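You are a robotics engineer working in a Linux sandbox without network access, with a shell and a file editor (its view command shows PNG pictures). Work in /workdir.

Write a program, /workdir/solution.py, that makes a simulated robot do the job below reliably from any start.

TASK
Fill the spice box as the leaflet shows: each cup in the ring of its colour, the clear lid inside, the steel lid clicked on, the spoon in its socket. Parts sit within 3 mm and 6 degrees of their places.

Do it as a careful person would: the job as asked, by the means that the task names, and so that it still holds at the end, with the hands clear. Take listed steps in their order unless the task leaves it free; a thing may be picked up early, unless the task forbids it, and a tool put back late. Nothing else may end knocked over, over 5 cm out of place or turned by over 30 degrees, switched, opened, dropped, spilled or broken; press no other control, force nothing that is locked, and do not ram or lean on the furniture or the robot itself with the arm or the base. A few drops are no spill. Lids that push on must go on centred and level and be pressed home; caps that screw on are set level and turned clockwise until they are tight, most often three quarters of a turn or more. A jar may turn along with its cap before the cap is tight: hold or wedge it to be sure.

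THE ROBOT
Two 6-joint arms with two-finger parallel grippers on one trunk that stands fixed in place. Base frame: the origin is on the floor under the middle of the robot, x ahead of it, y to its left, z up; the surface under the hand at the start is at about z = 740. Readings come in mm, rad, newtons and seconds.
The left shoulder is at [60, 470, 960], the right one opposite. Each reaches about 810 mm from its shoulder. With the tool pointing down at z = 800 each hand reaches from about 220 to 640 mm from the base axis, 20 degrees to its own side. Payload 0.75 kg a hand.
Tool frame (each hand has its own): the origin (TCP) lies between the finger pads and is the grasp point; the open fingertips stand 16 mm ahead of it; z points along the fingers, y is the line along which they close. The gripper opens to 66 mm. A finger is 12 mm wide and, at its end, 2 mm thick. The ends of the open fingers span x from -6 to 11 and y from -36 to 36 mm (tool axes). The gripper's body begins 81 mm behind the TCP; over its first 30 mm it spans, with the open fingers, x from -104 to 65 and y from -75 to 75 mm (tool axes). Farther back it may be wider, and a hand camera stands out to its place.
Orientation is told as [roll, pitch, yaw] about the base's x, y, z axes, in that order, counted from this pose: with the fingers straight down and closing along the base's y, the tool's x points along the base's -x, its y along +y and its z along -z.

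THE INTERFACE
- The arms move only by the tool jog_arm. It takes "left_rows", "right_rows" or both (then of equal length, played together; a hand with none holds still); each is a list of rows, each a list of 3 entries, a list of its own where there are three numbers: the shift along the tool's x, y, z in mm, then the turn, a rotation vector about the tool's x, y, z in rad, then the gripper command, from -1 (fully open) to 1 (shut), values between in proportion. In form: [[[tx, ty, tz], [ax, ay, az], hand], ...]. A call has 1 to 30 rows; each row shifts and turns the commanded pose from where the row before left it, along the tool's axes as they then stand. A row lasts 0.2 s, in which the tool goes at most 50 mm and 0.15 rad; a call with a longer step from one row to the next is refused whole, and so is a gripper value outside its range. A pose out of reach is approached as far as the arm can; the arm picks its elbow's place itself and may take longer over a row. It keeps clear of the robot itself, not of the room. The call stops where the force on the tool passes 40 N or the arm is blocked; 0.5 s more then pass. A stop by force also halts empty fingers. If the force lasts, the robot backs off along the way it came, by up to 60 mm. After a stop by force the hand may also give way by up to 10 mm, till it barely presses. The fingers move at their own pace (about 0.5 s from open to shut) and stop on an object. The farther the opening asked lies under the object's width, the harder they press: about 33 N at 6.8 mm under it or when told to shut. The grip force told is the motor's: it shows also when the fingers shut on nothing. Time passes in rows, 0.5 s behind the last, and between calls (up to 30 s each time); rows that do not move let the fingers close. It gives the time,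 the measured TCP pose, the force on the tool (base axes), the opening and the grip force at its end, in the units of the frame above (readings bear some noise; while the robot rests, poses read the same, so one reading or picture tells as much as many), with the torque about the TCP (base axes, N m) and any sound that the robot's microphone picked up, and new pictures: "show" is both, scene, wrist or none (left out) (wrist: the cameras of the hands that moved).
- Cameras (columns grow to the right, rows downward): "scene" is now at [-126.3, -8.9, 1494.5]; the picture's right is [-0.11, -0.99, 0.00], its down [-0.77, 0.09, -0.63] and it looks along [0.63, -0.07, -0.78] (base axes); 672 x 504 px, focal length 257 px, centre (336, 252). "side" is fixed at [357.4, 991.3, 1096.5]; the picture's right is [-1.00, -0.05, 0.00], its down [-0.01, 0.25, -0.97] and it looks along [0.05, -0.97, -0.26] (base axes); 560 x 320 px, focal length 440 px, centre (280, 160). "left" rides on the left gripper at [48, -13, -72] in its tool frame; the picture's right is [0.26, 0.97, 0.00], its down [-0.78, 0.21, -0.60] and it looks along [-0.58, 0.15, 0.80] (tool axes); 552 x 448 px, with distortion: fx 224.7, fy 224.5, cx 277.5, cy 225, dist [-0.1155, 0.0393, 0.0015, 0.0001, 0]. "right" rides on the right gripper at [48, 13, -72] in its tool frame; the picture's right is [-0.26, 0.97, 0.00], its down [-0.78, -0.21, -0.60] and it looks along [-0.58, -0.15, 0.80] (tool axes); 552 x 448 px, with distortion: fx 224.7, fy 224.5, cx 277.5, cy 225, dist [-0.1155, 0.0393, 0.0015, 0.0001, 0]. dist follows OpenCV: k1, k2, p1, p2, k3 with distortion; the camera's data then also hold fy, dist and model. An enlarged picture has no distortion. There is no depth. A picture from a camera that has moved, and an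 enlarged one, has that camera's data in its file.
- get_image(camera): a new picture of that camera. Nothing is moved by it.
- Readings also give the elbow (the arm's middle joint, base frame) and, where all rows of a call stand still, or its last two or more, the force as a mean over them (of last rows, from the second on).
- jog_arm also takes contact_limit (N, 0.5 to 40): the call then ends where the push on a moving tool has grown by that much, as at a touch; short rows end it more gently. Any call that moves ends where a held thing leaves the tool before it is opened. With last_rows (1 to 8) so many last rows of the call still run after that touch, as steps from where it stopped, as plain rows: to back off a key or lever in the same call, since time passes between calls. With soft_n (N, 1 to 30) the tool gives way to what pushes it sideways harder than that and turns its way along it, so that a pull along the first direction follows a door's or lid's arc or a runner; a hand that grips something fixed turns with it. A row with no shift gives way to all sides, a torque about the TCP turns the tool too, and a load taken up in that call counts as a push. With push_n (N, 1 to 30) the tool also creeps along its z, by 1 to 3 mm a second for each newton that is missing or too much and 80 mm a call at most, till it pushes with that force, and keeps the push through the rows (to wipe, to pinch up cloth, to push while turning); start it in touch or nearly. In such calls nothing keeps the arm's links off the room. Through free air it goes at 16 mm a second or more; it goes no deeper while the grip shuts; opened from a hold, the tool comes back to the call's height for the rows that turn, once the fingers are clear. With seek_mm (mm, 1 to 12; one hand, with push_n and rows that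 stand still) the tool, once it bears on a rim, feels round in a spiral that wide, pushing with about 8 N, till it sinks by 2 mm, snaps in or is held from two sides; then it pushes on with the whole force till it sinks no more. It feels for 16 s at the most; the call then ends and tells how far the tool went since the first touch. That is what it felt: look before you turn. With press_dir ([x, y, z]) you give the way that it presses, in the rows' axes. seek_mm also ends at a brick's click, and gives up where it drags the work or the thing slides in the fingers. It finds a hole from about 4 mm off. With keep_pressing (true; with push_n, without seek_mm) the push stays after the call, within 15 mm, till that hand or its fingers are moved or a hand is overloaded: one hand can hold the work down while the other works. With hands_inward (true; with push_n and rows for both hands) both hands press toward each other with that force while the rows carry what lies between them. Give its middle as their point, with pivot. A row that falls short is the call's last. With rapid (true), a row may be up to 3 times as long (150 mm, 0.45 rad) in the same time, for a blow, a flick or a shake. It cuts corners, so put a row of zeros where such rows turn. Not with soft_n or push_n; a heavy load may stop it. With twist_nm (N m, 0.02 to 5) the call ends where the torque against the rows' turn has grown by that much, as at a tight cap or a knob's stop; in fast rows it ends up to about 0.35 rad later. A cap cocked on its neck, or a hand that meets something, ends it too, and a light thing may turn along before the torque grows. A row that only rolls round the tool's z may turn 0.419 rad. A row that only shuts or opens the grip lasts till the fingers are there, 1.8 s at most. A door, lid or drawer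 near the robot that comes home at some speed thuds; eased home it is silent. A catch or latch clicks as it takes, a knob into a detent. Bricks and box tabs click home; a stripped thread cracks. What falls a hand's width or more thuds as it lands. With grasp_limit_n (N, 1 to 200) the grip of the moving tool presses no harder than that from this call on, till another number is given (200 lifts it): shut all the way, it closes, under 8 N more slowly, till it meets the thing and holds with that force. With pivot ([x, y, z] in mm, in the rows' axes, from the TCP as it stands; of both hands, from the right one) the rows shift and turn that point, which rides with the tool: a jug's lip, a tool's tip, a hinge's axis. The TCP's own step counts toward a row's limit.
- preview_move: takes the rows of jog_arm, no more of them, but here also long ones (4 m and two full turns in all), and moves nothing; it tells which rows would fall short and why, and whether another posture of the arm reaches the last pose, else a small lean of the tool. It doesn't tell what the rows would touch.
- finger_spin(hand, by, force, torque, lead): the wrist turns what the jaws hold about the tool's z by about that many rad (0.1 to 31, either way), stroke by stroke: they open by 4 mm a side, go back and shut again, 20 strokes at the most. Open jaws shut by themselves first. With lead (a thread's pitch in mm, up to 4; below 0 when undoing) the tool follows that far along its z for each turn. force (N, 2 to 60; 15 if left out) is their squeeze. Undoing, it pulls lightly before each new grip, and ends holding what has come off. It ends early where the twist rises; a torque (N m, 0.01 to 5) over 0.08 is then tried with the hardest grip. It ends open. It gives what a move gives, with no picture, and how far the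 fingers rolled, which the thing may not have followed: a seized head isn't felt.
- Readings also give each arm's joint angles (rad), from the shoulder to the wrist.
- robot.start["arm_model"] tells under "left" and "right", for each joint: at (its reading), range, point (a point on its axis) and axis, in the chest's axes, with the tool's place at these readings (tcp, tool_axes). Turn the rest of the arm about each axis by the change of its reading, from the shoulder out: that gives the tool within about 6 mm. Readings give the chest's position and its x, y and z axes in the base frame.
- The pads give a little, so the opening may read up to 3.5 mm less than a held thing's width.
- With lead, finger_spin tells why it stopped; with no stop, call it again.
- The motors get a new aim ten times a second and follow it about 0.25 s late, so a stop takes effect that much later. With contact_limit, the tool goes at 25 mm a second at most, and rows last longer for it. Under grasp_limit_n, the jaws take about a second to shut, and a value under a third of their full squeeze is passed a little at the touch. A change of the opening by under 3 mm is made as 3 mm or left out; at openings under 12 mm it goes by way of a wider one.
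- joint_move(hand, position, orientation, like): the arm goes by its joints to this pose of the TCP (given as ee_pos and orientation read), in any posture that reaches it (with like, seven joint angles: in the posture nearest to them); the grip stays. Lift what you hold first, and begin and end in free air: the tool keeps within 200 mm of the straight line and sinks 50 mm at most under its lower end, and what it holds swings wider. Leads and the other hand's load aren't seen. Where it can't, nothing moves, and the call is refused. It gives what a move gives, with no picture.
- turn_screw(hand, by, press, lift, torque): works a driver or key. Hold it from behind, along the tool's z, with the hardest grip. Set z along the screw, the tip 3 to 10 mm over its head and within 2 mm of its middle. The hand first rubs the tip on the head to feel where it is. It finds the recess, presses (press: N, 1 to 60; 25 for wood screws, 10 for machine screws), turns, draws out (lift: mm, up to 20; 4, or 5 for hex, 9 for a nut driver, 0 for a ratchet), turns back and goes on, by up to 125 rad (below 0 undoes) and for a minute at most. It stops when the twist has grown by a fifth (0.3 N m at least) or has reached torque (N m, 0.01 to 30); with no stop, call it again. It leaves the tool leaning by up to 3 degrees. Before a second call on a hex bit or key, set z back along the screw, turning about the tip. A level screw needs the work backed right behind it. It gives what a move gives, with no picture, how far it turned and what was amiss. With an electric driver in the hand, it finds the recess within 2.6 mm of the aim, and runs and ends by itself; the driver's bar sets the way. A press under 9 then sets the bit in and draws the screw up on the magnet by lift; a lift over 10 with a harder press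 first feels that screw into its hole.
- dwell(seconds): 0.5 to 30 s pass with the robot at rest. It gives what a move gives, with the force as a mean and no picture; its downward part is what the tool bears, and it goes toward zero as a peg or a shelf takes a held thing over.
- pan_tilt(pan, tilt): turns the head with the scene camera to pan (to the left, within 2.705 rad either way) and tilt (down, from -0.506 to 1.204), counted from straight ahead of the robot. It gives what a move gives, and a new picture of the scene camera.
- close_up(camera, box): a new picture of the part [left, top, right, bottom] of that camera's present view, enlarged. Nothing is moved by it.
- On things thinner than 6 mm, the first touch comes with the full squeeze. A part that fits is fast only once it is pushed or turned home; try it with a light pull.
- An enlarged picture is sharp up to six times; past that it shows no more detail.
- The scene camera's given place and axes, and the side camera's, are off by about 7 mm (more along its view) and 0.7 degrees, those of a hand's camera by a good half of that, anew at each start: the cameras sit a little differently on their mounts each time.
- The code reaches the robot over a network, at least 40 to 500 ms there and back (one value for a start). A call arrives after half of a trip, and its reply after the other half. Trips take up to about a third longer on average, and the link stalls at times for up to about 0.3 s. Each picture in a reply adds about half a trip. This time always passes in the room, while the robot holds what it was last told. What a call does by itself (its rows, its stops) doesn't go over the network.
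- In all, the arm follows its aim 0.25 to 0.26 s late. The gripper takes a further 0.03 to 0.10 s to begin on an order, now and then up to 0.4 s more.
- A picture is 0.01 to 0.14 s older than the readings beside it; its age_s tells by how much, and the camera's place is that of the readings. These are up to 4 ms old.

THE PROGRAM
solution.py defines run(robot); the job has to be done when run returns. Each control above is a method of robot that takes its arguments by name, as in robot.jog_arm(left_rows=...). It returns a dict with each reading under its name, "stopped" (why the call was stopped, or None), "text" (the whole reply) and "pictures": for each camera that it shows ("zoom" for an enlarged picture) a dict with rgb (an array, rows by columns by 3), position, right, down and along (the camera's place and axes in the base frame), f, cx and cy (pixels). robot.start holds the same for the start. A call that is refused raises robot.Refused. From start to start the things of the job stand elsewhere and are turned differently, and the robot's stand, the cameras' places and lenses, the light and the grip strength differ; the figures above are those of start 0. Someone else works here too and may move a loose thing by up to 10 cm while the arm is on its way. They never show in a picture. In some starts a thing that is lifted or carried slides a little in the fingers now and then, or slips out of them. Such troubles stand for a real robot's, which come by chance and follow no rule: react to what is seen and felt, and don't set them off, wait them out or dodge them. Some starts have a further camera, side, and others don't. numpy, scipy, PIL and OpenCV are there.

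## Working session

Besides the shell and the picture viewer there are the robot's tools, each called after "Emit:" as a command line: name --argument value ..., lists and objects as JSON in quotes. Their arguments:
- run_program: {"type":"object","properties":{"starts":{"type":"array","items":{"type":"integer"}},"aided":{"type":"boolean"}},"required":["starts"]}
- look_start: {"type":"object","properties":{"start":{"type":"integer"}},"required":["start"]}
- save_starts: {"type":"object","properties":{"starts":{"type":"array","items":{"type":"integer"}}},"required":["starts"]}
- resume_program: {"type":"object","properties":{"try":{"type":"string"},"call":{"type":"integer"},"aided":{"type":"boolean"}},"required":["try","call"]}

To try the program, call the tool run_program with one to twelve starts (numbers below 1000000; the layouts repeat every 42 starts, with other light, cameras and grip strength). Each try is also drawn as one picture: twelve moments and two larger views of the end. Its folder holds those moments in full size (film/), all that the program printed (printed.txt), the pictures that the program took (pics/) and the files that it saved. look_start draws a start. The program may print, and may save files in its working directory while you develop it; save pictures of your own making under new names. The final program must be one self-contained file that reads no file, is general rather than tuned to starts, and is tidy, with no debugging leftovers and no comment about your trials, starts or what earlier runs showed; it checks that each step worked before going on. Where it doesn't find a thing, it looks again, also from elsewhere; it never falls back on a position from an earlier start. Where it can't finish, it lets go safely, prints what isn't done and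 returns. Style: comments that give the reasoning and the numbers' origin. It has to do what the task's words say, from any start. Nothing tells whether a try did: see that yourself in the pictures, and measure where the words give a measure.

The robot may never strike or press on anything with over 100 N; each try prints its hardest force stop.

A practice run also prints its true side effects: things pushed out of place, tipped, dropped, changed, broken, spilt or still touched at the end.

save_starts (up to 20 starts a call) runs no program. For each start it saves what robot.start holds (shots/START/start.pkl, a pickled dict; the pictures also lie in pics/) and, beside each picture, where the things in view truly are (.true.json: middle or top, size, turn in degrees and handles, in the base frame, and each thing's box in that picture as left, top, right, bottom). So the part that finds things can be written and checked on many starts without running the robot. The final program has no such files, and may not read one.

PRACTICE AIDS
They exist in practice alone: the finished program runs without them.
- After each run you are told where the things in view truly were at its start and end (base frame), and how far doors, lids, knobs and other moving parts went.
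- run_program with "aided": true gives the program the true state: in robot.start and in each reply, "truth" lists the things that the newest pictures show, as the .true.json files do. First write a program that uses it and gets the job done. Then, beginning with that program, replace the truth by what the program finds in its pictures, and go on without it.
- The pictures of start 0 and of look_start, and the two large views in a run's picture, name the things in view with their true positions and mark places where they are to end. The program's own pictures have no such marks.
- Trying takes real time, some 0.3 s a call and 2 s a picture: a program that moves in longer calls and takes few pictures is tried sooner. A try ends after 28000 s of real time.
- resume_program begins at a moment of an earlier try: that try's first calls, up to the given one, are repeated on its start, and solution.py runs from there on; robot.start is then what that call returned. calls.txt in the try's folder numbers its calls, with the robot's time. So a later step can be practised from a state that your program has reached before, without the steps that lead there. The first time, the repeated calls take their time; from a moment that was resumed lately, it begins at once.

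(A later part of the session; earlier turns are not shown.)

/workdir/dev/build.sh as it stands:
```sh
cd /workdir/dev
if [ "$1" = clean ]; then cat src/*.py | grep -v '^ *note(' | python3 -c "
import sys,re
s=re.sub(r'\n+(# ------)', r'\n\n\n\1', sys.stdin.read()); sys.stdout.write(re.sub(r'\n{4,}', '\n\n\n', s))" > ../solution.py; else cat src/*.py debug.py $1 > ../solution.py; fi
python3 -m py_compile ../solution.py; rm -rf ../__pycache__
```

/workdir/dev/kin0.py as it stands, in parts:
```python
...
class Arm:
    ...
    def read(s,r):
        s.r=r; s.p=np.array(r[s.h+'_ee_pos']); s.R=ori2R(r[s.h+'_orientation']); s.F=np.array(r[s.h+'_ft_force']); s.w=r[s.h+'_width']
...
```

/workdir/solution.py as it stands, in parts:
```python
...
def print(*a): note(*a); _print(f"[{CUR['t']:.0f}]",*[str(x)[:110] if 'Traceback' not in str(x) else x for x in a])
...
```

```bash
cd /workdir/dev; cat src/20_shape.py src/30_fit.py; sh build.sh clean; python3 -m pyflakes ../solution.py 2>&1 | head; awk 'length>120' ../solution.py; wc ../solution.py; grep -n -i "note(\|truth\|debug\|trial\b\|start [0-9]" ../solution.py
```

```text
# ------------------------------------------------------------------------------------ shapes

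class Shape:
    """What a thing shows to a camera, in its own axes (z up, origin under its middle).

    rims (x, y, z, r) and lines (from, to) are edges. walls (x, y, r, z0, z1) are tubes, which give
    an outline and hide what is behind them. Plates (x, y, z, r) and blocks (corner points) only hide, and
    domes (centre, r, x0), the parts of balls past x0, only give an outline. tints (points, colour) are
    patches of known colour. `faint` is for a thing that can be seen through.
    """

    def __init__(self, rims=(), lines=(), walls=(), plates=(), blocks=(), domes=(), tints=(), faint=False):
        self.domes, self.faint = list(domes), faint
        self.rims, self.lines, self.walls, self.plates = list(rims), list(lines), list(walls), list(plates)
        self.blocks = [ConvexHull(b).equations for b in blocks]
        self.spots = np.reshape([p for points, _ in tints for p in points], (-1, 3))
        self.colours = np.array([colour for points, colour in tints for _ in points])

    def edges(self, eye, step):
        """Points about `step` apart on the edges as seen from `eye`, and the edges' directions."""
        points, along, lines = [], [], list(self.lines)
        for x, y, z, r in self.rims:
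            a = np.linspace(0, 2 * np.pi, int(np.clip(2 * np.pi * r / step, 12, 240)), endpoint=False)
            points.append([x, y, z] + r * heading(a))
            along.append(heading(a + np.pi / 2))
        for x, y, r, z0, z1 in self.walls:
            away = np.hypot(eye[0] - x, eye[1] - y)
            for hand in (-1, 1) if away > 1.15 * r else ():
                foot = [x, y, 0] + r * heading(np.arctan2(eye[1] - y, eye[0] - x) + hand * np.arccos(r / away))
                lines.append((foot + z0 * UP, foot + z1 * UP))
        for centre, r, x0 in self.domes:
            axes = np.linalg.svd([eye - centre])[2][[1, 2, 0]]
            a = np.arange(0, 2 * np.pi, step / r)
            ring = centre + r * heading(a) @ axes + (eye - centre) * (r / norm(eye - centre)) ** 2
            points.append(ring[ring[:, 0] > x0])
            along.append((heading(a + np.pi / 2) @ axes)[ring[:, 0] > x0])
        for a, b in np.array(lines, float):
            n = int(np.clip(norm(b - a) / step, 2, 80))
            points.append(a + (np.arange(n)[:, None] + 0.5) / n * (b - a))
            along.append(np.tile(unit(b - a), (n, 1)))
        return np.vstack(points), np.vstack(along)

    def hides(self, points, eye):
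        """Which points are out of the eye's sight behind this shape."""
        ray, hidden = unit(eye - points), np.zeros(len(points), bool)
        for x, y, r, z0, z1 in self.walls:
            # The tube is taken 0.2 mm slimmer so that it does not hide its own outline.
            rel, a = points[:, :2] - [x, y], (ray[:, :2] ** 2).sum(1) + 1e-12
            b = (rel * ray[:, :2]).sum(1) / a
            root = b * b - ((rel ** 2).sum(1) - (r - 0.2) ** 2) / a
            for hand in (-1, 1):
                s = hand * np.sqrt(np.abs(root)) - b
                z = points[:, 2] + s * ray[:, 2]
                hidden |= (root > 0) & (s > 1) & (z > z0) & (z < z1)
        for x, y, z, r in self.plates:
            s = (z - points[:, 2]) / (ray[:, 2] + 1e-12)
            hidden |= (s > 0.3) & (norm(points[:, :2] + s[:, None] * ray[:, :2] - [x, y], axis=1) < r)
        for faces in self.blocks:
            closing = ray @ faces[:, :3].T + 1e-12
            s = -(points @ faces[:, :3].T + faces[:, 3]) / closing
            enter = np.where(closing < 0, s, 0.5).max(1, initial=0.5)
            leave = np.where(closing > 0, s, np.inf).min(1)
            hidden |= enter < np.minimum(leave, norm(eye - points, axis=1))
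        return hidden


def brick(xs, ys, zs):
    return [(x, y, z) for x in xs for y in ys for z in zs]


def loop(corners):
    return list(zip(corners, corners[1:] + corners[:1]))


def around(centre, r, n=6):
    return np.asarray(centre, float) + r * heading(np.arange(n) * 2 * np.pi / n)


# ---------------------------------------------------------------- fitting a shape to a picture

# A fitted pose in the camera's axes; the information and the pull (information times offset) that the
# picture alone gives about it; and the share of the shape's edge points that lie on edges of the picture.
Sighting = namedtuple("Sighting", "pose info pull share")


class View:
    """A picture with its lens. Camera axes: x right, y down, z along the view."""

    def __init__(self, picture, arm=None):
        self.arm = arm      # the arm that carries the camera; None for the head
        u, _, vt = np.linalg.svd(np.array([picture["right"], picture["down"], picture["along"]]).T)
        self.told = pose(picture["position"], u @ vt)
        self.focal = np.array([picture["f"], picture.get("fy", picture["f"])])
        self.centre = np.array([picture["cx"], picture["cy"]]) - 0.5
        self.lens = picture.get("dist")
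        self.rgb = picture["rgb"].astype(np.float32) / 255
        self.size = np.array(self.rgb.shape[1::-1])
        # The square root evens out the grain and lets edges in the shade count as much as lit ones.
        self.image = cv2.GaussianBlur(np.sqrt(self.rgb + 0.01), (0, 0), 0.7)
        self.field, self.grain = edge_field(self.image)

    def softened(self):
        """The picture with most of its grain blurred away, so that faint edges stand out."""
        soft = copy.copy(self)
        soft.image, soft.grain = cv2.GaussianBlur(self.image, (0, 0), 1.1), 0.35 * self.grain
        return soft

    def pixels(self, X):
        """Where points, given in the camera's axes, lie in the picture."""
        x, y = (np.clip(X[..., k] / np.maximum(X[..., 2], 1), -3, 3) for k in (0, 1))
        if self.lens is not None:
            k1, k2, p1, p2, k3 = self.lens
            r = x * x + y * y
            g = 1 + r * (k1 + r * (k2 + r * k3))
            x, y = x * g + 2 * p1 * x * y + p2 * (r + 2 * x * x), y * g + p1 * (r + 2 * y * y) + 2 * p2 * x * y
        return np.stack([x, y], -1) * self.focal + self.centre

    def inside(self, uv, margin=3):
        return ((uv > margin) & (uv < self.size - 1 - margin)).all(-1)

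    def linearised(self, C, points, along):
        """For a thing at C: its edge points' pixels, their normals, and pixels per change of C."""
        X = apply(C, points)
        uv = self.pixels(X)
        tangent = unit(self.pixels(X + 0.05 * along @ C[:3, :3].T) - uv)
        normal = tangent[:, ::-1] * [1, -1]
        slope = np.stack([((self.pixels(X + 0.01 * C[:3, k]) - uv) * normal).sum(1) for k in range(3)], 1) / 0.01
        return uv, normal, np.c_[slope, np.cross(points, slope)]

    def peaks(self, uv, normal, reach):
        """The four strongest edges across each point: their offsets in pixels and weights (0 to 1)."""
        t = np.arange(-reach - 1, reach + 1.01, 0.5)
        across = uv[:, None] + t[:, None] * normal[:, None]
        tangent = normal[:, None, ::-1] * [1, -1]
        profile = np.mean([sample(self.image, across + k * tangent) for k in (-1.5, 0, 1.5)], 0)
        g = norm(profile[:, 2:] - profile[:, :-2], axis=2)
        a, b, c = g[:, :-2], g[:, 1:-1], g[:, 2:]
        where = t[2:-2] + 0.25 * (a - c) / np.minimum(a - 2 * b + c, -1e-9)
        strength = np.where((b >= a) & (b > c), b, 0)
        best = np.argsort(-strength, 1)[:, :4]
        strength = np.take_along_axis(strength, best, 1)
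        return np.take_along_axis(where, best, 1), strength ** 2 / (strength ** 2 + self.grain ** 2)


def sample(image, uv):
    return cv2.remap(image, uv.astype(np.float32), None, cv2.INTER_LINEAR, borderMode=cv2.BORDER_REPLICATE)


def edge_field(image):
    """Edge directions as double-angle vectors, so that polarity drops out and speckle averages away.

    Their length saturates at edges well above the grain, which is returned too.
    """
    gx, gy = (cv2.Sobel(image, cv2.CV_32F, k, 1 - k, scale=1 / 8) for k in (1, 0))
    xx, xy, yy = (gx * gx).sum(2), (gx * gy).sum(2), (gy * gy).sum(2)
    grain = max(0.009, 2.0 * float(np.sqrt(np.median(xx + yy))))
    return np.dstack([xx - yy, 2 * xy]) / (xx + yy + 4 * grain ** 2)[..., None], grain


def doubled(normal):
    return np.stack([normal[:, 0] ** 2 - normal[:, 1] ** 2, 2 * normal[:, 0] * normal[:, 1]], 1)


def draws(cov, n):
    w, v = np.linalg.eigh(cov)
    return RNG.normal(size=(n, 6)) @ (v * np.sqrt(np.maximum(w, 0))).T


def search(view, C, prior, points, along):
    """Bring a rough pose within a few pixels: try many, on less and less blurred edges."""
    keep = RNG.permutation(len(points))[:160]
    points, along = points[keep], along[keep]
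    _, normal, J = view.linearised(C, points, along)
    stiff, soft = J.T @ J / len(J), inv(prior)
    spread = np.sqrt(np.trace(stiff @ prior))
    if spread < 2.5:
        return C
    tried = draws(prior * 1.7, 2500)
    for blur in [b for b in (9, 9, 5, 5, 2.5, 2.5, 1.3) if b < max(0.6 * spread, 2.6)]:
        moved = points @ turn(tried[:, 3:]).transpose(0, 2, 1) + tried[:, None, :3]
        uv = view.pixels(apply(C, moved))
        match = (sample(cv2.GaussianBlur(view.field, (0, 0), blur), uv) * doubled(normal)).sum(2)
        score = (match * view.inside(uv)).mean(1)
        score = score / max(score.max(), 1e-9) - 0.008 * ((tried @ soft) * tried).sum(1)
        best = tried[np.argsort(-score)[:50]]
        tried = np.r_[best, np.repeat(best, 20, 0) + draws(inv(3 * soft + 8 * stiff / blur ** 2), 1000)]
    return nudged(C, best[0])


def tell_yaw(J):
    """Which edge points show how a thing is turned, given their pixels per change of its pose."""
    return np.abs(J[:, 5]) > 10 * norm(J[:, :3], axis=1)


def search_yaw(view, C, expected, prior, points, along):
    """Try every yaw on the few edges that show it, as those of the socket and the key of the box."""
    telling = tell_yaw(view.linearised(C, points, along)[2])
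    doubt = np.sqrt(prior[5, 5])
    if telling.sum() < 8 or doubt < 0.02:
        return C
    field, best = cv2.GaussianBlur(view.field, (0, 0), 1), (-np.inf, C)
    for yaw in np.arange(-3 * doubt, 3 * doubt, 0.008):
        T = C @ upright((0, 0, 0), between(C, expected)[5] + yaw)
        uv, normal, _ = view.linearised(T, points[telling], along[telling])
        score = ((sample(field, uv[None])[0] * doubled(normal)).sum(1) * view.inside(uv)).mean()
        best = max(best, (score - 0.008 * (yaw / doubt) ** 2, T), key=lambda option: option[0])
    return best[1]


def refine(view, expected, prior, C, points, along, reach):
    """Lock the edges on. Rims lie close beside each other, so this starts from many poses."""
    uv, normal, J = view.linearised(C, points, along)
    where, weight = view.peaks(uv, normal, reach)
    # An edge is on the shape within 0.7 px, or 0.35 mm from close by, where the shapes' faults show.
    close = max(0.7, 0.35 * np.median(view.focal[0] / apply(C, points)[:, 2]))
    # Neighbouring points share their errors, so a picture counts as 40 points at the most.
    worth = min(1, 40 / len(J)) / (0.43 * close) ** 2
    soft, back = inv(prior), between(C, expected)
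    d = np.r_[np.zeros((1, 6)), draws(inv(soft + 30 * J.T @ J / len(J) / reach ** 2), 80)]
    for width in np.r_[np.linspace(max(0.35 * reach, close), close, 5), close, close, close]:
        like = weight * np.exp(-0.5 * ((d @ J.T)[..., None] - where) ** 2 / width ** 2)
        pick = like.argmax(2)
        like, aim = like.max(2), where[np.arange(len(J)), pick]
        info = worth * (like[:, None] * J.T) @ J
        pull = worth * (like * aim) @ J
        d = np.linalg.solve(info + soft, (pull + soft @ back)[..., None])[..., 0]
    best = np.argmax(worth * close ** 2 * like.sum(1) - 0.5 * (((d - back) @ soft) * (d - back)).sum(1))
    share, telling = like[best].mean(), tell_yaw(J)
    if telling.sum() >= 8:
        share = 0.7 * share + 0.3 * like[best, telling].mean()
    return Sighting(nudged(C, d[best]), info[best], pull[best] - info[best] @ d[best], share)


def fit(view, expected, prior, visible):
    """Find a thing that is expected at a pose in the camera's axes, with covariance `prior`.

    visible(C) gives its edge points in sight. Returns a Sighting, or None if too little is in sight.
    """
    C = expected
    for reach in (None, 6, 3):
        points, along = visible(C)
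        if len(points) < 20:
            return None
        if reach is None:
            C = search(view, C, prior, points, along)
        else:
            seen = refine(view, expected, prior, C, points, along, reach)
            C = search_yaw(view, seen.pose, expected, prior, points, along) if reach == 6 else None
    return seen

python3.13: No module named pyflakes
  2035  14711 109530 ../solution.py
954:        return [find for T in poses if (find := self.trial(thing, T, close))]
956:    def trial(self, thing, T, close=None):
```

```bash
cd /workdir/dev; python3 - <<'EOF'
import ast,re,collections
s=open('../solution.py').read(); t=ast.parse(s)
words=collections.Counter(re.findall(r'[A-Za-z_]\w*',s))
for n in ast.walk(t):
    if isinstance(n,(ast.FunctionDef,ast.ClassDef)) and words[n.name]<2: print('unused def',n.name)
    if isinstance(n,ast.Name) and isinstance(n.ctx,ast.Store) and words[n.id]<2: print('unused name',n.id)
    if isinstance(n,ast.FunctionDef):
        st={x.id for x in ast.walk(n) if isinstance(x,ast.Name) and isinstance(x.ctx,ast.Store)}|{a.arg for a in n.args.args}; ld={x.id for x in ast.walk(n) if isinstance(x,ast.Name) and isinstance(x.ctx,ast.Load)}
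        if st-ld-{'_','self'}: print(n.name,st-ld)
EOF
cp ../solution.py good035.py; ls ../runs | sed 's/.*start//' | sort -n | uniq | tail -8 | tr '\n' ' '
```

```text
131 133 138 140 142 144 145 165 
```

Emit:
run_program --starts '[200,201,202,203,204,205,206,207,208,209,210,211]' --aided false

```text
start 200: the program ran to its end; ended at 670 s after 444 calls; force stops 0; side effects: none; picture: runs/036_start200/film.png
truly, at the start (base frame, mm): spice box middle [541.0, 23.0, 768.0], turned -96.0 degrees; cup holder middle [561.0, -339.0, 759.0], turned -93.0 degrees; salt cup middle [440.0, -222.0, 770.0], turned -93.0 degrees; turmeric cup middle [346.0, -324.0, 770.0], turned 72.0 degrees; mustard seed cup middle [539.0, -199.0, 770.0], turned -128.0 degrees; fennel cup middle [426.0, -298.0, 770.0], turned -93.0 degrees; chilli powder cup middle [608.0, -155.0, 770.0], turned -93.0 degrees; cumin cup middle [347.0, -197.0, 770.0], turned 144.0 degrees; rock salt cup middle [367.0, -36.0, 761.0], turned -31.0 degrees; clear inner lid middle [423.0, 244.0, 759.0], turned -85.0 degrees; spice spoon middle [359.0, -138.0, 791.0], turned -93.0 degrees; spice box lid middle [561.0, 381.0, 774.0], turned -85.0 degrees; spice board middle [487.0, -269.0, 755.0], turned -93.0 degrees
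truly, at the end (base frame, mm): spice box middle [526.0, 25.0, 768.0], turned -97.0 degrees; cup holder middle [527.0, 38.0, 755.0], turned -97.0 degrees; salt cup middle [528.0, 37.0, 766.0], turned -101.0 degrees; turmeric cup middle [520.0, -17.0, 766.0], turned 127.0 degrees; mustard seed cup middle [573.0, 4.0, 766.0], turned 135.0 degrees; fennel cup middle [580.0, 59.0, 766.0], turned -41.0 degrees; chilli powder cup middle [534.0, 94.0, 766.0], turned -67.0 degrees; cumin cup middle [484.0, 72.0, 766.0], turned 152.0 degrees; rock salt cup middle [475.0, 17.0, 766.0], turned 51.0 degrees; clear inner lid middle [528.0, 38.0, 798.0], turned -107.0 degrees; spice spoon middle [514.0, -68.0, 792.0], turned -98.0 degrees; spice box lid middle [528.0, 38.0, 813.0], turned -169.0 degrees; lid board middle [496.0, 316.0, 744.0], turned -85.0 degrees; spice board middle [487.0, -270.0, 755.0], turned -93.0 degrees; yellow t-shirt middle [683.0, -590.0, 772.0], its own corners (two of the hem, then the upper outer ends) [[604.0, -595.0, 741.0], [676.0, -587.0, 741.0], [732.0, -689.0, 741.0], [629.0, -513.0, 741.0]], the middle of its top edge [767.0, -613.0, 745.0], 21% lying open; blue napkin middle [691.0, 618.0, 765.0], its own corners [[650.0, 626.0, 741.0], [688.0, 728.0, 741.0], [642.0, 637.0, 789.0], [757.0, 494.0, 743.0]], 21% lying open
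Trouble: the hand does not get the salt over its place.
Trouble: stopped in row 4 (left hand): the held thing left the tool.
The spice box is filled and closed, and the spoon is in its socket.

start 201: the program ran to its end; ended at 700 s after 434 calls; force stops 0; side effects: none; picture: runs/036_start201/film.png
truly, at the start (base frame, mm): spice box middle [574.0, 19.0, 768.0], turned -87.0 degrees; cup holder middle [686.0, -293.0, 756.0], turned -167.0 degrees; salt cup middle [500.0, -220.0, 770.0], turned -90.0 degrees; turmeric cup middle [369.0, -380.0, 766.0], turned -176.0 degrees; mustard seed cup middle [395.0, -12.0, 761.0], turned 16.0 degrees; fennel cup middle [490.0, -297.0, 770.0], turned -90.0 degrees; chilli powder cup middle [647.0, -130.0, 770.0], turned 119.0 degrees; cumin cup middle [367.0, -256.0, 766.0], turned 78.0 degrees; rock salt cup middle [434.0, -81.0, 761.0], turned 97.0 degrees; clear inner lid middle [460.0, 260.0, 759.0], turned -94.0 degrees; spice spoon middle [415.0, -140.0, 791.0], turned -90.0 degrees; spice box lid middle [617.0, 375.0, 774.0], turned -94.0 degrees; spice board middle [550.0, -265.0, 755.0], turned -90.0 degrees; lid board middle [542.0, 320.0, 744.0], turned -94.0 degrees
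truly, at the end (base frame, mm): spice box middle [545.0, 6.0, 768.0], turned -90.0 degrees; cup holder middle [544.0, 20.0, 755.0], turned -90.0 degrees; salt cup middle [545.0, 20.0, 766.0], turned -89.0 degrees; turmeric cup middle [546.0, -35.0, 766.0], turned 96.0 degrees; mustard seed cup middle [594.0, -8.0, 766.0], turned -88.0 degrees; fennel cup middle [593.0, 48.0, 766.0], turned -87.0 degrees; chilli powder cup middle [545.0, 76.0, 766.0], turned 151.0 degrees; cumin cup middle [497.0, 48.0, 766.0], turned 19.0 degrees; rock salt cup middle [497.0, -7.0, 766.0], turned 38.0 degrees; clear inner lid middle [544.0, 19.0, 798.0], turned -108.0 degrees; spice spoon middle [545.0, -87.0, 792.0], turned -90.0 degrees; spice box lid middle [545.0, 19.0, 813.0], turned -139.0 degrees; lid board middle [542.0, 320.0, 744.0], turned -94.0 degrees; spice board middle [550.0, -265.0, 755.0], turned -90.0 degrees
Trouble: the left hand does not see the box where it should be.
The spice box is filled and closed, and the spoon is in its socket.

start 202: the program ran to its end; ended at 682 s after 416 calls; force stops 0; side effects: none; picture: runs/036_start202/film.png
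truly, at the start (base frame, mm): spice box middle [487.0, 31.0, 768.0], turned -89.0 degrees; cup holder middle [527.0, -331.0, 759.0], turned -90.0 degrees; salt cup middle [400.0, -220.0, 770.0], turned -90.0 degrees; turmeric cup middle [319.0, -436.0, 766.0], turned -21.0 degrees; mustard seed cup middle [324.0, -31.0, 761.0], turned 38.0 degrees; fennel cup middle [403.0, -305.0, 770.0], turned 83.0 degrees; chilli powder cup middle [609.0, -133.0, 770.0], turned -109.0 degrees; cumin cup middle [375.0, -151.0, 770.0], turned 158.0 degrees; rock salt cup middle [458.0, -183.0, 770.0], turned -179.0 degrees; clear inner lid middle [355.0, 249.0, 759.0], turned -88.0 degrees; spice spoon middle [315.0, -140.0, 791.0], turned -90.0 degrees; spice box lid middle [499.0, 379.0, 774.0], turned -88.0 degrees; spice board middle [450.0, -265.0, 755.0], turned -90.0 degrees; lid board middle [431.0, 317.0, 744.0], turned -88.0 degrees
truly, at the end (base frame, mm): spice box middle [469.0, 24.0, 768.0], turned -84.0 degrees; cup holder middle [468.0, 37.0, 755.0], turned -84.0 degrees; salt cup middle [467.0, 36.0, 766.0], turned -98.0 degrees; turmeric cup middle [473.0, -20.0, 766.0], turned 134.0 degrees; mustard seed cup middle [519.0, 14.0, 766.0], turned 60.0 degrees; fennel cup middle [514.0, 69.0, 766.0], turned 149.0 degrees; chilli powder cup middle [463.0, 92.0, 766.0], turned -53.0 degrees; cumin cup middle [416.0, 59.0, 766.0], turned 105.0 degrees; rock salt cup middle [423.0, 3.0, 766.0], turned -171.0 degrees; clear inner lid middle [469.0, 37.0, 798.0], turned -97.0 degrees; spice spoon middle [478.0, -68.0, 792.0], turned -84.0 degrees; spice box lid middle [467.0, 37.0, 813.0], turned -128.0 degrees; lid board middle [431.0, 317.0, 744.0], turned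 -88.0 degrees; spice board middle [450.0, -265.0, 755.0], turned -90.0 degrees; yellow t-shirt middle [633.0, -590.0, 772.0], its own corners (two of the hem, then the upper outer ends) [[554.0, -595.0, 741.0], [626.0, -587.0, 741.0], [682.0, -689.0, 741.0], [579.0, -513.0, 741.0]], the middle of its top edge [717.0, -613.0, 745.0], 21% lying open; blue napkin middle [641.0, 618.0, 765.0], its own corners [[600.0, 626.0, 741.0], [638.0, 728.0, 741.0], [592.0, 637.0, 789.0], [707.0, 494.0, 743.0]], 21% lying open
The spice box is filled and closed, and the spoon is in its socket.

start 203: the program ran to its end; ended at 600 s after 344 calls; force stops 0; side effects: none; picture: runs/036_start203/film.png
truly, at the start (base frame, mm): spice box middle [486.0, 20.0, 768.0], turned -93.0 degrees; cup holder middle [578.0, -301.0, 759.0], turned -77.0 degrees; salt cup middle [400.0, -220.0, 770.0], turned -90.0 degrees; turmeric cup middle [270.0, -336.0, 766.0], turned -91.0 degrees; mustard seed cup middle [470.0, -151.0, 770.0], turned 138.0 degrees; fennel cup middle [416.0, -335.0, 770.0], turned 159.0 degrees; chilli powder cup middle [612.0, -137.0, 770.0], turned -111.0 degrees; cumin cup middle [307.0, -208.0, 770.0], turned -133.0 degrees; rock salt cup middle [395.0, -145.0, 770.0], turned -90.0 degrees; clear inner lid middle [382.0, 248.0, 759.0], turned -87.0 degrees; spice spoon middle [315.0, -140.0, 791.0], turned -90.0 degrees; spice box lid middle [523.0, 382.0, 774.0], turned -87.0 degrees; spice board middle [450.0, -265.0, 755.0], turned -90.0 degrees; lid board middle [456.0, 318.0, 744.0], turned -87.0 degrees
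truly, at the end (base frame, mm): spice box middle [464.0, 32.0, 768.0], turned -96.0 degrees; cup holder middle [465.0, 44.0, 755.0], turned -96.0 degrees; salt cup middle [465.0, 44.0, 766.0], turned -81.0 degrees; turmeric cup middle [459.0, -11.0, 766.0], turned 153.0 degrees; mustard seed cup middle [510.0, 11.0, 766.0], turned -51.0 degrees; fennel cup middle [516.0, 67.0, 766.0], turned -148.0 degrees; chilli powder cup middle [471.0, 100.0, 766.0], turned -73.0 degrees; cumin cup middle [419.0, 78.0, 766.0], turned -138.0 degrees; rock salt cup middle [414.0, 22.0, 766.0], turned 160.0 degrees; spice spoon middle [455.0, -61.0, 792.0], turned -96.0 degrees; spice box lid middle [465.0, 44.0, 813.0], turned -123.0 degrees; lid board middle [456.0, 318.0, 744.0], turned -87.0 degrees; spice board middle [450.0, -265.0, 755.0], turned -90.0 degrees; yellow t-shirt middle [633.0, -591.0, 772.0], its own corners (two of the hem, then the upper outer ends) [[554.0, -595.0, 741.0], [626.0, -587.0, 741.0], [682.0, -689.0, 741.0], [578.0, -514.0, 741.0]], the middle of its top edge [717.0, -614.0, 745.0], 21% lying open; blue napkin middle [642.0, 618.0, 765.0], its own corners [[600.0, 626.0, 741.0], [638.0, 728.0, 741.0], [592.0, 637.0, 789.0], [707.0, 494.0, 743.0]], 21% lying open
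Trouble: the right hand does not see the mustard where it should be.
The spice box is filled and closed, and the spoon is in its socket.

start 204: the program ran to its end; ended at 707 s after 465 calls; force stops 0; side effects: none; picture: runs/036_start204/film.png
truly, at the start (base frame, mm): spice box middle [540.0, 66.0, 768.0], turned -87.0 degrees; cup holder middle [593.0, -302.0, 759.0], turned -176.0 degrees; salt cup middle [450.0, -170.0, 770.0], turned -90.0 degrees; turmeric cup middle [427.0, -386.0, 766.0], turned 102.0 degrees; mustard seed cup middle [545.0, -128.0, 770.0], turned 166.0 degrees; fennel cup middle [459.0, -231.0, 770.0], turned 4.0 degrees; chilli powder cup middle [644.0, -140.0, 770.0], turned 157.0 degrees; cumin cup middle [430.0, -102.0, 770.0], turned 128.0 degrees; rock salt cup middle [345.0, 4.0, 761.0], turned -178.0 degrees; clear inner lid middle [423.0, 292.0, 759.0], turned -84.0 degrees; spice spoon middle [365.0, -90.0, 791.0], turned -90.0 degrees; spice box lid middle [557.0, 433.0, 774.0], turned -84.0 degrees; lid board middle [494.0, 366.0, 744.0], turned -84.0 degrees; spice board middle [500.0, -215.0, 755.0], turned -90.0 degrees
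truly, at the end (base frame, mm): spice box middle [514.0, 48.0, 768.0], turned -92.0 degrees; cup holder middle [513.0, 61.0, 755.0], turned -93.0 degrees; salt cup middle [513.0, 62.0, 766.0], turned -123.0 degrees; turmeric cup middle [511.0, 6.0, 766.0], turned -109.0 degrees; mustard seed cup middle [562.0, 32.0, 766.0], turned 134.0 degrees; fennel cup middle [563.0, 88.0, 766.0], turned 3.0 degrees; chilli powder cup middle [516.0, 118.0, 766.0], turned -66.0 degrees; cumin cup middle [467.0, 90.0, 766.0], turned 110.0 degrees; rock salt cup middle [464.0, 37.0, 766.0], turned -166.0 degrees; clear inner lid middle [514.0, 60.0, 798.0], turned -102.0 degrees; spice spoon middle [509.0, -46.0, 792.0], turned -92.0 degrees; spice box lid middle [514.0, 61.0, 813.0], turned -136.0 degrees; lid board middle [494.0, 366.0, 744.0], turned -84.0 degrees; yellow t-shirt middle [683.0, -541.0, 772.0], its own corners (two of the hem, then the upper outer ends) [[604.0, -545.0, 741.0], [676.0, -537.0, 741.0], [732.0, -639.0, 741.0], [628.0, -464.0, 741.0]], the middle of its top edge [767.0, -564.0, 745.0], 21% lying open; spice board middle [500.0, -215.0, 755.0], turned -90.0 degrees
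Trouble: the right hand does not see the chilli where it should be.
Trouble: as the chilli sits in the fingers, it cannot be put down there.
Trouble: as the chilli sits in the fingers, it cannot be put down there.
The spice box is filled and closed, and the spoon is in its socket.

start 205: the program ran to its end; ended at 670 s after 399 calls; force stops 0; side effects: none; picture: runs/036_start205/film.png
truly, at the start (base frame, mm): spice box middle [516.0, 21.0, 768.0], turned -100.0 degrees; cup holder middle [524.0, -338.0, 759.0], turned -86.0 degrees; salt cup middle [390.0, -236.0, 770.0], turned -86.0 degrees; turmeric cup middle [358.0, -429.0, 770.0], turned 30.0 degrees; mustard seed cup middle [468.0, -205.0, 770.0], turned 28.0 degrees; fennel cup middle [385.0, -314.0, 770.0], turned -86.0 degrees; chilli powder cup middle [566.0, -144.0, 770.0], turned 5.0 degrees; cumin cup middle [352.0, -172.0, 770.0], turned -57.0 degrees; rock salt cup middle [307.0, -52.0, 761.0], turned -95.0 degrees; clear inner lid middle [377.0, 252.0, 759.0], turned -91.0 degrees; spice spoon middle [299.0, -162.0, 791.0], turned -86.0 degrees; spice box lid middle [527.0, 375.0, 774.0], turned -91.0 degrees; spice board middle [443.0, -277.0, 755.0], turned -86.0 degrees; lid board middle [456.0, 316.0, 744.0], turned -91.0 degrees
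truly, at the end (base frame, mm): spice box middle [491.0, 22.0, 768.0], turned -102.0 degrees; cup holder middle [493.0, 34.0, 755.0], turned -102.0 degrees; salt cup middle [493.0, 34.0, 766.0], turned -111.0 degrees; turmeric cup middle [482.0, -21.0, 766.0], turned 92.0 degrees; mustard seed cup middle [535.0, -3.0, 766.0], turned 92.0 degrees; fennel cup middle [547.0, 52.0, 766.0], turned -37.0 degrees; chilli powder cup middle [506.0, 90.0, 766.0], turned 23.0 degrees; cumin cup middle [451.0, 71.0, 766.0], turned -129.0 degrees; rock salt cup middle [439.0, 17.0, 766.0], turned -121.0 degrees; clear inner lid middle [494.0, 33.0, 798.0], turned -57.0 degrees; spice spoon middle [472.0, -68.0, 792.0], turned -101.0 degrees; spice box lid middle [494.0, 34.0, 813.0], turned -132.0 degrees; lid board middle [456.0, 316.0, 744.0], turned -91.0 degrees; spice board middle [443.0, -277.0, 755.0], turned -86.0 degrees; yellow t-shirt middle [633.0, -590.0, 772.0], its own corners (two of the hem, then the upper outer ends) [[554.0, -595.0, 741.0], [626.0, -587.0, 741.0], [682.0, -689.0, 741.0], [579.0, -513.0, 741.0]], the middle of its top edge [717.0, -613.0, 745.0], 21% lying open; blue napkin middle [641.0, 618.0, 765.0], its own corners [[600.0, 626.0, 741.0], [638.0, 728.0, 741.0], [592.0, 637.0, 789.0], [707.0, 494.0, 743.0]], 21% lying open
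The spice box is filled and closed, and the spoon is in its socket.

start 206: the program ran to its end; ended at 690 s after 390 calls; force stops 0; side effects: none; picture: runs/036_start206/film.png
truly, at the start (base frame, mm): spice box middle [490.0, -82.0, 768.0], turned -90.0 degrees; cup holder middle [542.0, -416.0, 759.0], turned 5.0 degrees; salt cup middle [403.0, -334.0, 770.0], turned -89.0 degrees; turmeric cup middle [248.0, -477.0, 761.0], turned -94.0 degrees; mustard seed cup middle [497.0, -275.0, 770.0], turned -91.0 degrees; fennel cup middle [395.0, -412.0, 770.0], turned -89.0 degrees; chilli powder cup middle [609.0, -232.0, 770.0], turned 65.0 degrees; cumin cup middle [310.0, -314.0, 770.0], turned -172.0 degrees; rock salt cup middle [307.0, -119.0, 761.0], turned -66.0 degrees; clear inner lid middle [362.0, 144.0, 759.0], turned -91.0 degrees; spice spoon middle [316.0, -257.0, 791.0], turned -89.0 degrees; spice box lid middle [513.0, 267.0, 774.0], turned -91.0 degrees; spice board middle [454.0, -378.0, 755.0], turned -89.0 degrees; lid board middle [442.0, 208.0, 744.0], turned -91.0 degrees
truly, at the end (base frame, mm): spice box middle [454.0, -82.0, 768.0], turned -87.0 degrees; cup holder middle [453.0, -70.0, 755.0], turned -88.0 degrees; salt cup middle [454.0, -71.0, 766.0], turned -86.0 degrees; turmeric cup middle [456.0, -127.0, 766.0], turned 148.0 degrees; mustard seed cup middle [503.0, -97.0, 766.0], turned 2.0 degrees; fennel cup middle [500.0, -39.0, 766.0], turned -26.0 degrees; chilli powder cup middle [451.0, -15.0, 766.0], turned 172.0 degrees; cumin cup middle [405.0, -45.0, 766.0], turned 86.0 degrees; rock salt cup middle [405.0, -100.0, 766.0], turned -63.0 degrees; clear inner lid middle [453.0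, -70.0, 798.0], turned -74.0 degrees; spice spoon middle [458.0, -175.0, 792.0], turned -88.0 degrees; spice box lid middle [453.0, -69.0, 813.0], turned -118.0 degrees; spice board middle [454.0, -378.0, 755.0], turned -89.0 degrees; blue napkin middle [642.0, 518.0, 765.0], its own corners [[600.0, 526.0, 741.0], [638.0, 628.0, 741.0], [592.0, 537.0, 789.0], [707.0, 394.0, 743.0]], 21% lying open; lid board middle [442.0, 208.0, 744.0], turned -91.0 degrees; yellow t-shirt middle [633.0, -691.0, 772.0], its own corners (two of the hem, then the upper outer ends) [[554.0, -695.0, 741.0], [626.0, -687.0, 741.0], [682.0, -789.0, 741.0], [578.0, -614.0, 741.0]], the middle of its top edge [717.0, -714.0, 745.0], 21% lying open
The spice box is filled and closed, and the spoon is in its socket.

start 207: the program ran to its end; ended at 486 s after 231 calls; force stops 0; side effects: none; picture: runs/036_start207/film.png
truly, at the start (base frame, mm): spice box middle [545.0, 127.0, 768.0], turned -89.0 degrees; cup holder middle [609.0, -256.0, 759.0], turned -127.0 degrees; salt cup middle [449.0, -131.0, 770.0], turned -88.0 degrees; turmeric cup middle [421.0, -313.0, 770.0], turned 78.0 degrees; mustard seed cup middle [507.0, -56.0, 770.0], turned -166.0 degrees; fennel cup middle [442.0, -208.0, 770.0], turned -88.0 degrees; chilli powder cup middle [603.0, -73.0, 770.0], turned -109.0 degrees; cumin cup middle [336.0, -141.0, 770.0], turned 97.0 degrees; rock salt cup middle [441.0, -56.0, 770.0], turned -88.0 degrees; clear inner lid middle [428.0, 350.0, 759.0], turned -92.0 degrees; spice spoon middle [361.0, -54.0, 791.0], turned -88.0 degrees; spice box lid middle [580.0, 472.0, 774.0], turned -92.0 degrees; spice board middle [501.0, -174.0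, 755.0], turned -88.0 degrees; lid board middle [508.0, 414.0, 744.0], turned -92.0 degrees
truly, at the end (base frame, mm): spice box middle [384.0, 92.0, 768.0], turned -86.0 degrees; cup holder middle [384.0, 105.0, 755.0], turned -86.0 degrees; salt cup middle [384.0, 105.0, 766.0], turned -13.0 degrees; turmeric cup middle [421.0, -313.0, 770.0], turned 78.0 degrees; mustard seed cup middle [436.0, 81.0, 766.0], turned -133.0 degrees; fennel cup middle [430.0, 137.0, 766.0], turned 22.0 degrees; chilli powder cup middle [646.0, -79.0, 770.0], turned -127.0 degrees; cumin cup middle [336.0, -141.0, 770.0], turned 97.0 degrees; rock salt cup middle [442.0, -58.0, 770.0], turned -88.0 degrees; clear inner lid middle [428.0, 350.0, 759.0], turned -92.0 degrees; spice spoon middle [361.0, -54.0, 791.0], turned -88.0 degrees; spice box lid middle [580.0, 472.0, 774.0], turned -92.0 degrees; lid board middle [508.0, 414.0, 744.0], turned -92.0 degrees; yellow t-shirt middle [683.0, -490.0, 772.0], its own corners (two of the hem, then the upper outer ends) [[604.0, -495.0, 741.0], [676.0, -487.0, 741.0], [732.0, -589.0, 741.0], [628.0, -413.0, 741.0]], the middle of its top edge [767.0, -513.0, 745.0], 21% lying open
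Trouble: stopped in row 9 (right hand): the held thing left the tool.
Trouble: stopped in row 6 (right hand): the held thing left the tool.
Trouble: no hand can bring the chilli nearer to its place.
Trouble: no hand can bring the chilli nearer to its place.
Trouble: no hand can bring the chilli nearer to its place.
Trouble: no hand can bring the chilli nearer to its place.
Trouble: no hand can bring the chilli nearer to its place.
Trouble: no hand can bring the chilli nearer to its place.
Trouble: no hand can bring the chilli nearer to its place.
Trouble: no hand can bring the chilli nearer to its place.
Not in place: chilli, turmeric, rock salt, cumin, clear lid, steel lid, spoon, box.

start 208: the program ran to its end; ended at 642 s after 411 calls; force stops 0; side effects: none; picture: runs/036_start208/film.png
truly, at the start (base frame, mm): spice box middle [543.0, 37.0, 768.0], turned -92.0 degrees; cup holder middle [525.0, -371.0, 759.0], turned -76.0 degrees; salt cup middle [400.0, -220.0, 770.0], turned -90.0 degrees; turmeric cup middle [245.0, -345.0, 761.0], turned 92.0 degrees; mustard seed cup middle [310.0, -33.0, 761.0], turned -159.0 degrees; fennel cup middle [390.0, -297.0, 770.0], turned -90.0 degrees; chilli powder cup middle [564.0, -223.0, 770.0], turned -127.0 degrees; cumin cup middle [471.0, -194.0, 770.0], turned 135.0 degrees; rock salt cup middle [395.0, -145.0, 770.0], turned -90.0 degrees; clear inner lid middle [387.0, 247.0, 759.0], turned -88.0 degrees; spice spoon middle [315.0, -140.0, 791.0], turned -90.0 degrees; spice box lid middle [531.0, 378.0, 774.0], turned -88.0 degrees; spice board middle [450.0, -265.0, 755.0], turned -90.0 degrees; lid board middle [463.0, 315.0, 744.0], turned -88.0 degrees
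truly, at the end (base frame, mm): spice box middle [509.0, 28.0, 768.0], turned -92.0 degrees; cup holder middle [510.0, 42.0, 755.0], turned -93.0 degrees; salt cup middle [510.0, 41.0, 766.0], turned -94.0 degrees; turmeric cup middle [508.0, -15.0, 766.0], turned 4.0 degrees; mustard seed cup middle [559.0, 13.0, 766.0], turned -155.0 degrees; fennel cup middle [559.0, 68.0, 766.0], turned -31.0 degrees; chilli powder cup middle [512.0, 97.0, 766.0], turned -129.0 degrees; cumin cup middle [462.0, 72.0, 766.0], turned -33.0 degrees; rock salt cup middle [460.0, 17.0, 766.0], turned 161.0 degrees; clear inner lid middle [511.0, 41.0, 798.0], turned -89.0 degrees; spice spoon middle [506.0, -65.0, 792.0], turned -92.0 degrees; spice box lid middle [510.0, 41.0, 813.0], turned -120.0 degrees; lid board middle [463.0, 316.0, 744.0], turned -88.0 degrees; spice board middle [450.0, -265.0, 755.0], turned -90.0 degrees; yellow t-shirt middle [633.0, -591.0, 772.0], its own corners (two of the hem, then the upper outer ends) [[554.0, -595.0, 741.0], [626.0, -587.0, 741.0], [682.0, -689.0, 741.0], [578.0, -514.0, 741.0]], the middle of its top edge [717.0, -614.0, 745.0], 21% lying open; blue napkin middle [642.0, 618.0, 765.0], its own corners [[600.0, 626.0, 741.0], [638.0, 728.0, 741.0], [592.0, 637.0, 789.0], [707.0, 494.0, 743.0]], 21% lying open
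Trouble: the left hand does not see the mustard where it should be.
The spice box is filled and closed, and the spoon is in its socket.

start 209: the program ran to its end; ended at 583 s after 378 calls; force stops 0; side effects: none; picture: runs/036_start209/film.png
truly, at the start (base frame, mm): spice box middle [476.0, 24.0, 768.0], turned -92.0 degrees; cup holder middle [533.0, -327.0, 759.0], turned -85.0 degrees; salt cup middle [397.0, -228.0, 770.0], turned -85.0 degrees; turmeric cup middle [350.0, -400.0, 770.0], turned -23.0 degrees; mustard seed cup middle [503.0, -136.0, 770.0], turned -144.0 degrees; fennel cup middle [394.0, -306.0, 770.0], turned -85.0 degrees; chilli powder cup middle [591.0, -156.0, 770.0], turned 8.0 degrees; cumin cup middle [326.0, -39.0, 761.0], turned -22.0 degrees; rock salt cup middle [410.0, -158.0, 770.0], turned 120.0 degrees; clear inner lid middle [372.0, 242.0, 759.0], turned -88.0 degrees; spice spoon middle [305.0, -156.0, 791.0], turned -85.0 degrees; spice box lid middle [515.0, 373.0, 774.0], turned -88.0 degrees; spice board middle [451.0, -268.0, 755.0], turned -85.0 degrees; lid board middle [447.0, 311.0, 744.0], turned -88.0 degrees
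truly, at the end (base frame, mm): spice box middle [454.0, -5.0, 768.0], turned -87.0 degrees; cup holder middle [453.0, 7.0, 755.0], turned -86.0 degrees; salt cup middle [454.0, 8.0, 766.0], turned -100.0 degrees; turmeric cup middle [457.0, -48.0, 766.0], turned 55.0 degrees; mustard seed cup middle [503.0, -18.0, 766.0], turned 122.0 degrees; fennel cup middle [500.0, 39.0, 766.0], turned -19.0 degrees; chilli powder cup middle [449.0, 62.0, 766.0], turned 40.0 degrees; cumin cup middle [404.0, 32.0, 766.0], turned -50.0 degrees; rock salt cup middle [407.0, -25.0, 766.0], turned 77.0 degrees; clear inner lid middle [454.0, 7.0, 798.0], turned -145.0 degrees; spice spoon middle [459.0, -99.0, 792.0], turned -87.0 degrees; spice box lid middle [453.0, 8.0, 813.0], turned -116.0 degrees; lid board middle [447.0, 311.0, 744.0], turned -88.0 degrees; spice board middle [450.0, -269.0, 755.0], turned -85.0 degrees; yellow t-shirt middle [633.0, -591.0, 772.0], its own corners (two of the hem, then the upper outer ends) [[554.0, -595.0, 741.0], [626.0, -587.0, 741.0], [682.0, -689.0, 741.0], [578.0, -514.0, 741.0]], the middle of its top edge [717.0, -614.0, 745.0], 21% lying open; blue napkin middle [642.0, 618.0, 765.0], its own corners [[600.0, 626.0, 741.0], [638.0, 728.0, 741.0], [592.0, 637.0, 789.0], [707.0, 494.0, 743.0]], 21% lying open
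The spice box is filled and closed, and the spoon is in its socket.

start 210: the program ran to its end; ended at 519 s after 366 calls; force stops 0; side effects: none; picture: runs/036_start210/film.png
truly, at the start (base frame, mm): spice box middle [490.0, 18.0, 768.0], turned -90.0 degrees; cup holder middle [533.0, -332.0, 759.0], turned -87.0 degrees; salt cup middle [401.0, -227.0, 770.0], turned -87.0 degrees; turmeric cup middle [309.0, -391.0, 770.0], turned -176.0 degrees; mustard seed cup middle [480.0, -190.0, 770.0], turned 95.0 degrees; fennel cup middle [394.0, -304.0, 770.0], turned -87.0 degrees; chilli powder cup middle [562.0, -145.0, 770.0], turned -87.0 degrees; cumin cup middle [390.0, -135.0, 770.0], turned -38.0 degrees; rock salt cup middle [300.0, -35.0, 761.0], turned -112.0 degrees; clear inner lid middle [373.0, 235.0, 759.0], turned -83.0 degrees; spice spoon middle [312.0, -151.0, 791.0], turned -87.0 degrees; spice box lid middle [505.0, 378.0, 774.0], turned -83.0 degrees; spice board middle [453.0, -270.0, 755.0], turned -87.0 degrees; lid board middle [442.0, 310.0, 744.0], turned -83.0 degrees
truly, at the end (base frame, mm): spice box middle [463.0, 17.0, 768.0], turned -91.0 degrees; cup holder middle [463.0, 31.0, 755.0], turned -91.0 degrees; salt cup middle [463.0, 31.0, 766.0], turned -90.0 degrees; turmeric cup middle [462.0, -25.0, 766.0], turned -147.0 degrees; mustard seed cup middle [511.0, 1.0, 766.0], turned 153.0 degrees; fennel cup middle [512.0, 58.0, 766.0], turned -29.0 degrees; chilli powder cup middle [464.0, 86.0, 766.0], turned -74.0 degrees; cumin cup middle [415.0, 59.0, 766.0], turned -159.0 degrees; rock salt cup middle [414.0, 3.0, 766.0], turned -113.0 degrees; clear inner lid middle [464.0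, 30.0, 798.0], turned -116.0 degrees; spice spoon middle [460.0, -76.0, 792.0], turned -91.0 degrees; spice box lid middle [463.0, 30.0, 813.0], turned -115.0 degrees; lid board middle [442.0, 310.0, 744.0], turned -83.0 degrees; spice board middle [453.0, -270.0, 755.0], turned -87.0 degrees; yellow t-shirt middle [633.0, -591.0, 772.0], its own corners (two of the hem, then the upper outer ends) [[554.0, -595.0, 741.0], [626.0, -587.0, 741.0], [682.0, -689.0, 741.0], [578.0, -514.0, 741.0]], the middle of its top edge [717.0, -614.0, 745.0], 21% lying open; blue napkin middle [642.0, 618.0, 765.0], its own corners [[600.0, 626.0, 741.0], [638.0, 728.0, 741.0], [592.0, 637.0, 789.0], [707.0, 494.0, 743.0]], 21% lying open
The spice box is filled and closed, and the spoon is in its socket.

start 211: the program ran to its end; ended at 562 s after 363 calls; force stops 0; side effects: none; picture: runs/036_start211/film.png
truly, at the start (base frame, mm): spice box middle [490.0, -32.0, 768.0], turned -90.0 degrees; cup holder middle [577.0, -411.0, 755.0], turned -146.0 degrees; salt cup middle [400.0, -270.0, 770.0], turned -90.0 degrees; turmeric cup middle [345.0, -407.0, 770.0], turned 71.0 degrees; mustard seed cup middle [497.0, -240.0, 770.0], turned -66.0 degrees; fennel cup middle [390.0, -347.0, 770.0], turned -90.0 degrees; chilli powder cup middle [590.0, -174.0, 770.0], turned -14.0 degrees; cumin cup middle [272.0, -309.0, 767.0], turned -112.0 degrees; rock salt cup middle [371.0, -182.0, 770.0], turned -59.0 degrees; clear inner lid middle [358.0, 206.0, 759.0], turned -98.0 degrees; spice spoon middle [315.0, -190.0, 791.0], turned -90.0 degrees; spice box lid middle [523.0, 310.0, 774.0], turned -98.0 degrees; spice board middle [450.0, -315.0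, 755.0], turned -90.0 degrees; lid board middle [445.0, 260.0, 744.0], turned -98.0 degrees
truly, at the end (base frame, mm): spice box middle [467.0, -35.0, 768.0], turned -88.0 degrees; cup holder middle [467.0, -22.0, 755.0], turned -88.0 degrees; salt cup middle [467.0, -22.0, 766.0], turned -87.0 degrees; turmeric cup middle [470.0, -78.0, 766.0], turned 179.0 degrees; mustard seed cup middle [517.0, -49.0, 766.0], turned 161.0 degrees; fennel cup middle [515.0, 7.0, 766.0], turned 33.0 degrees; chilli powder cup middle [465.0, 34.0, 766.0], turned 18.0 degrees; cumin cup middle [417.0, 5.0, 766.0], turned -169.0 degrees; rock salt cup middle [419.0, -52.0, 766.0], turned 153.0 degrees; clear inner lid middle [468.0, -23.0, 798.0], turned -157.0 degrees; spice spoon middle [471.0, -128.0, 792.0], turned -88.0 degrees; spice box lid middle [467.0, -22.0, 813.0], turned -157.0 degrees; spice board middle [450.0, -315.0, 755.0], turned -90.0 degrees; lid board middle [445.0, 260.0, 744.0], turned -98.0 degrees; blue napkin middle [642.0, 568.0, 765.0], its own corners [[600.0, 576.0, 741.0], [638.0, 678.0, 741.0], [592.0, 587.0, 789.0], [707.0, 444.0, 743.0]], 21% lying open; yellow t-shirt middle [633.0, -641.0, 772.0], its own corners (two of the hem, then the upper outer ends) [[554.0, -645.0, 741.0], [626.0, -637.0, 741.0], [682.0, -739.0, 741.0], [578.0, -564.0, 741.0]], the middle of its top edge [717.0, -664.0, 745.0], 21% lying open
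The spice box is filled and closed, and the spoon is in its socket.
```

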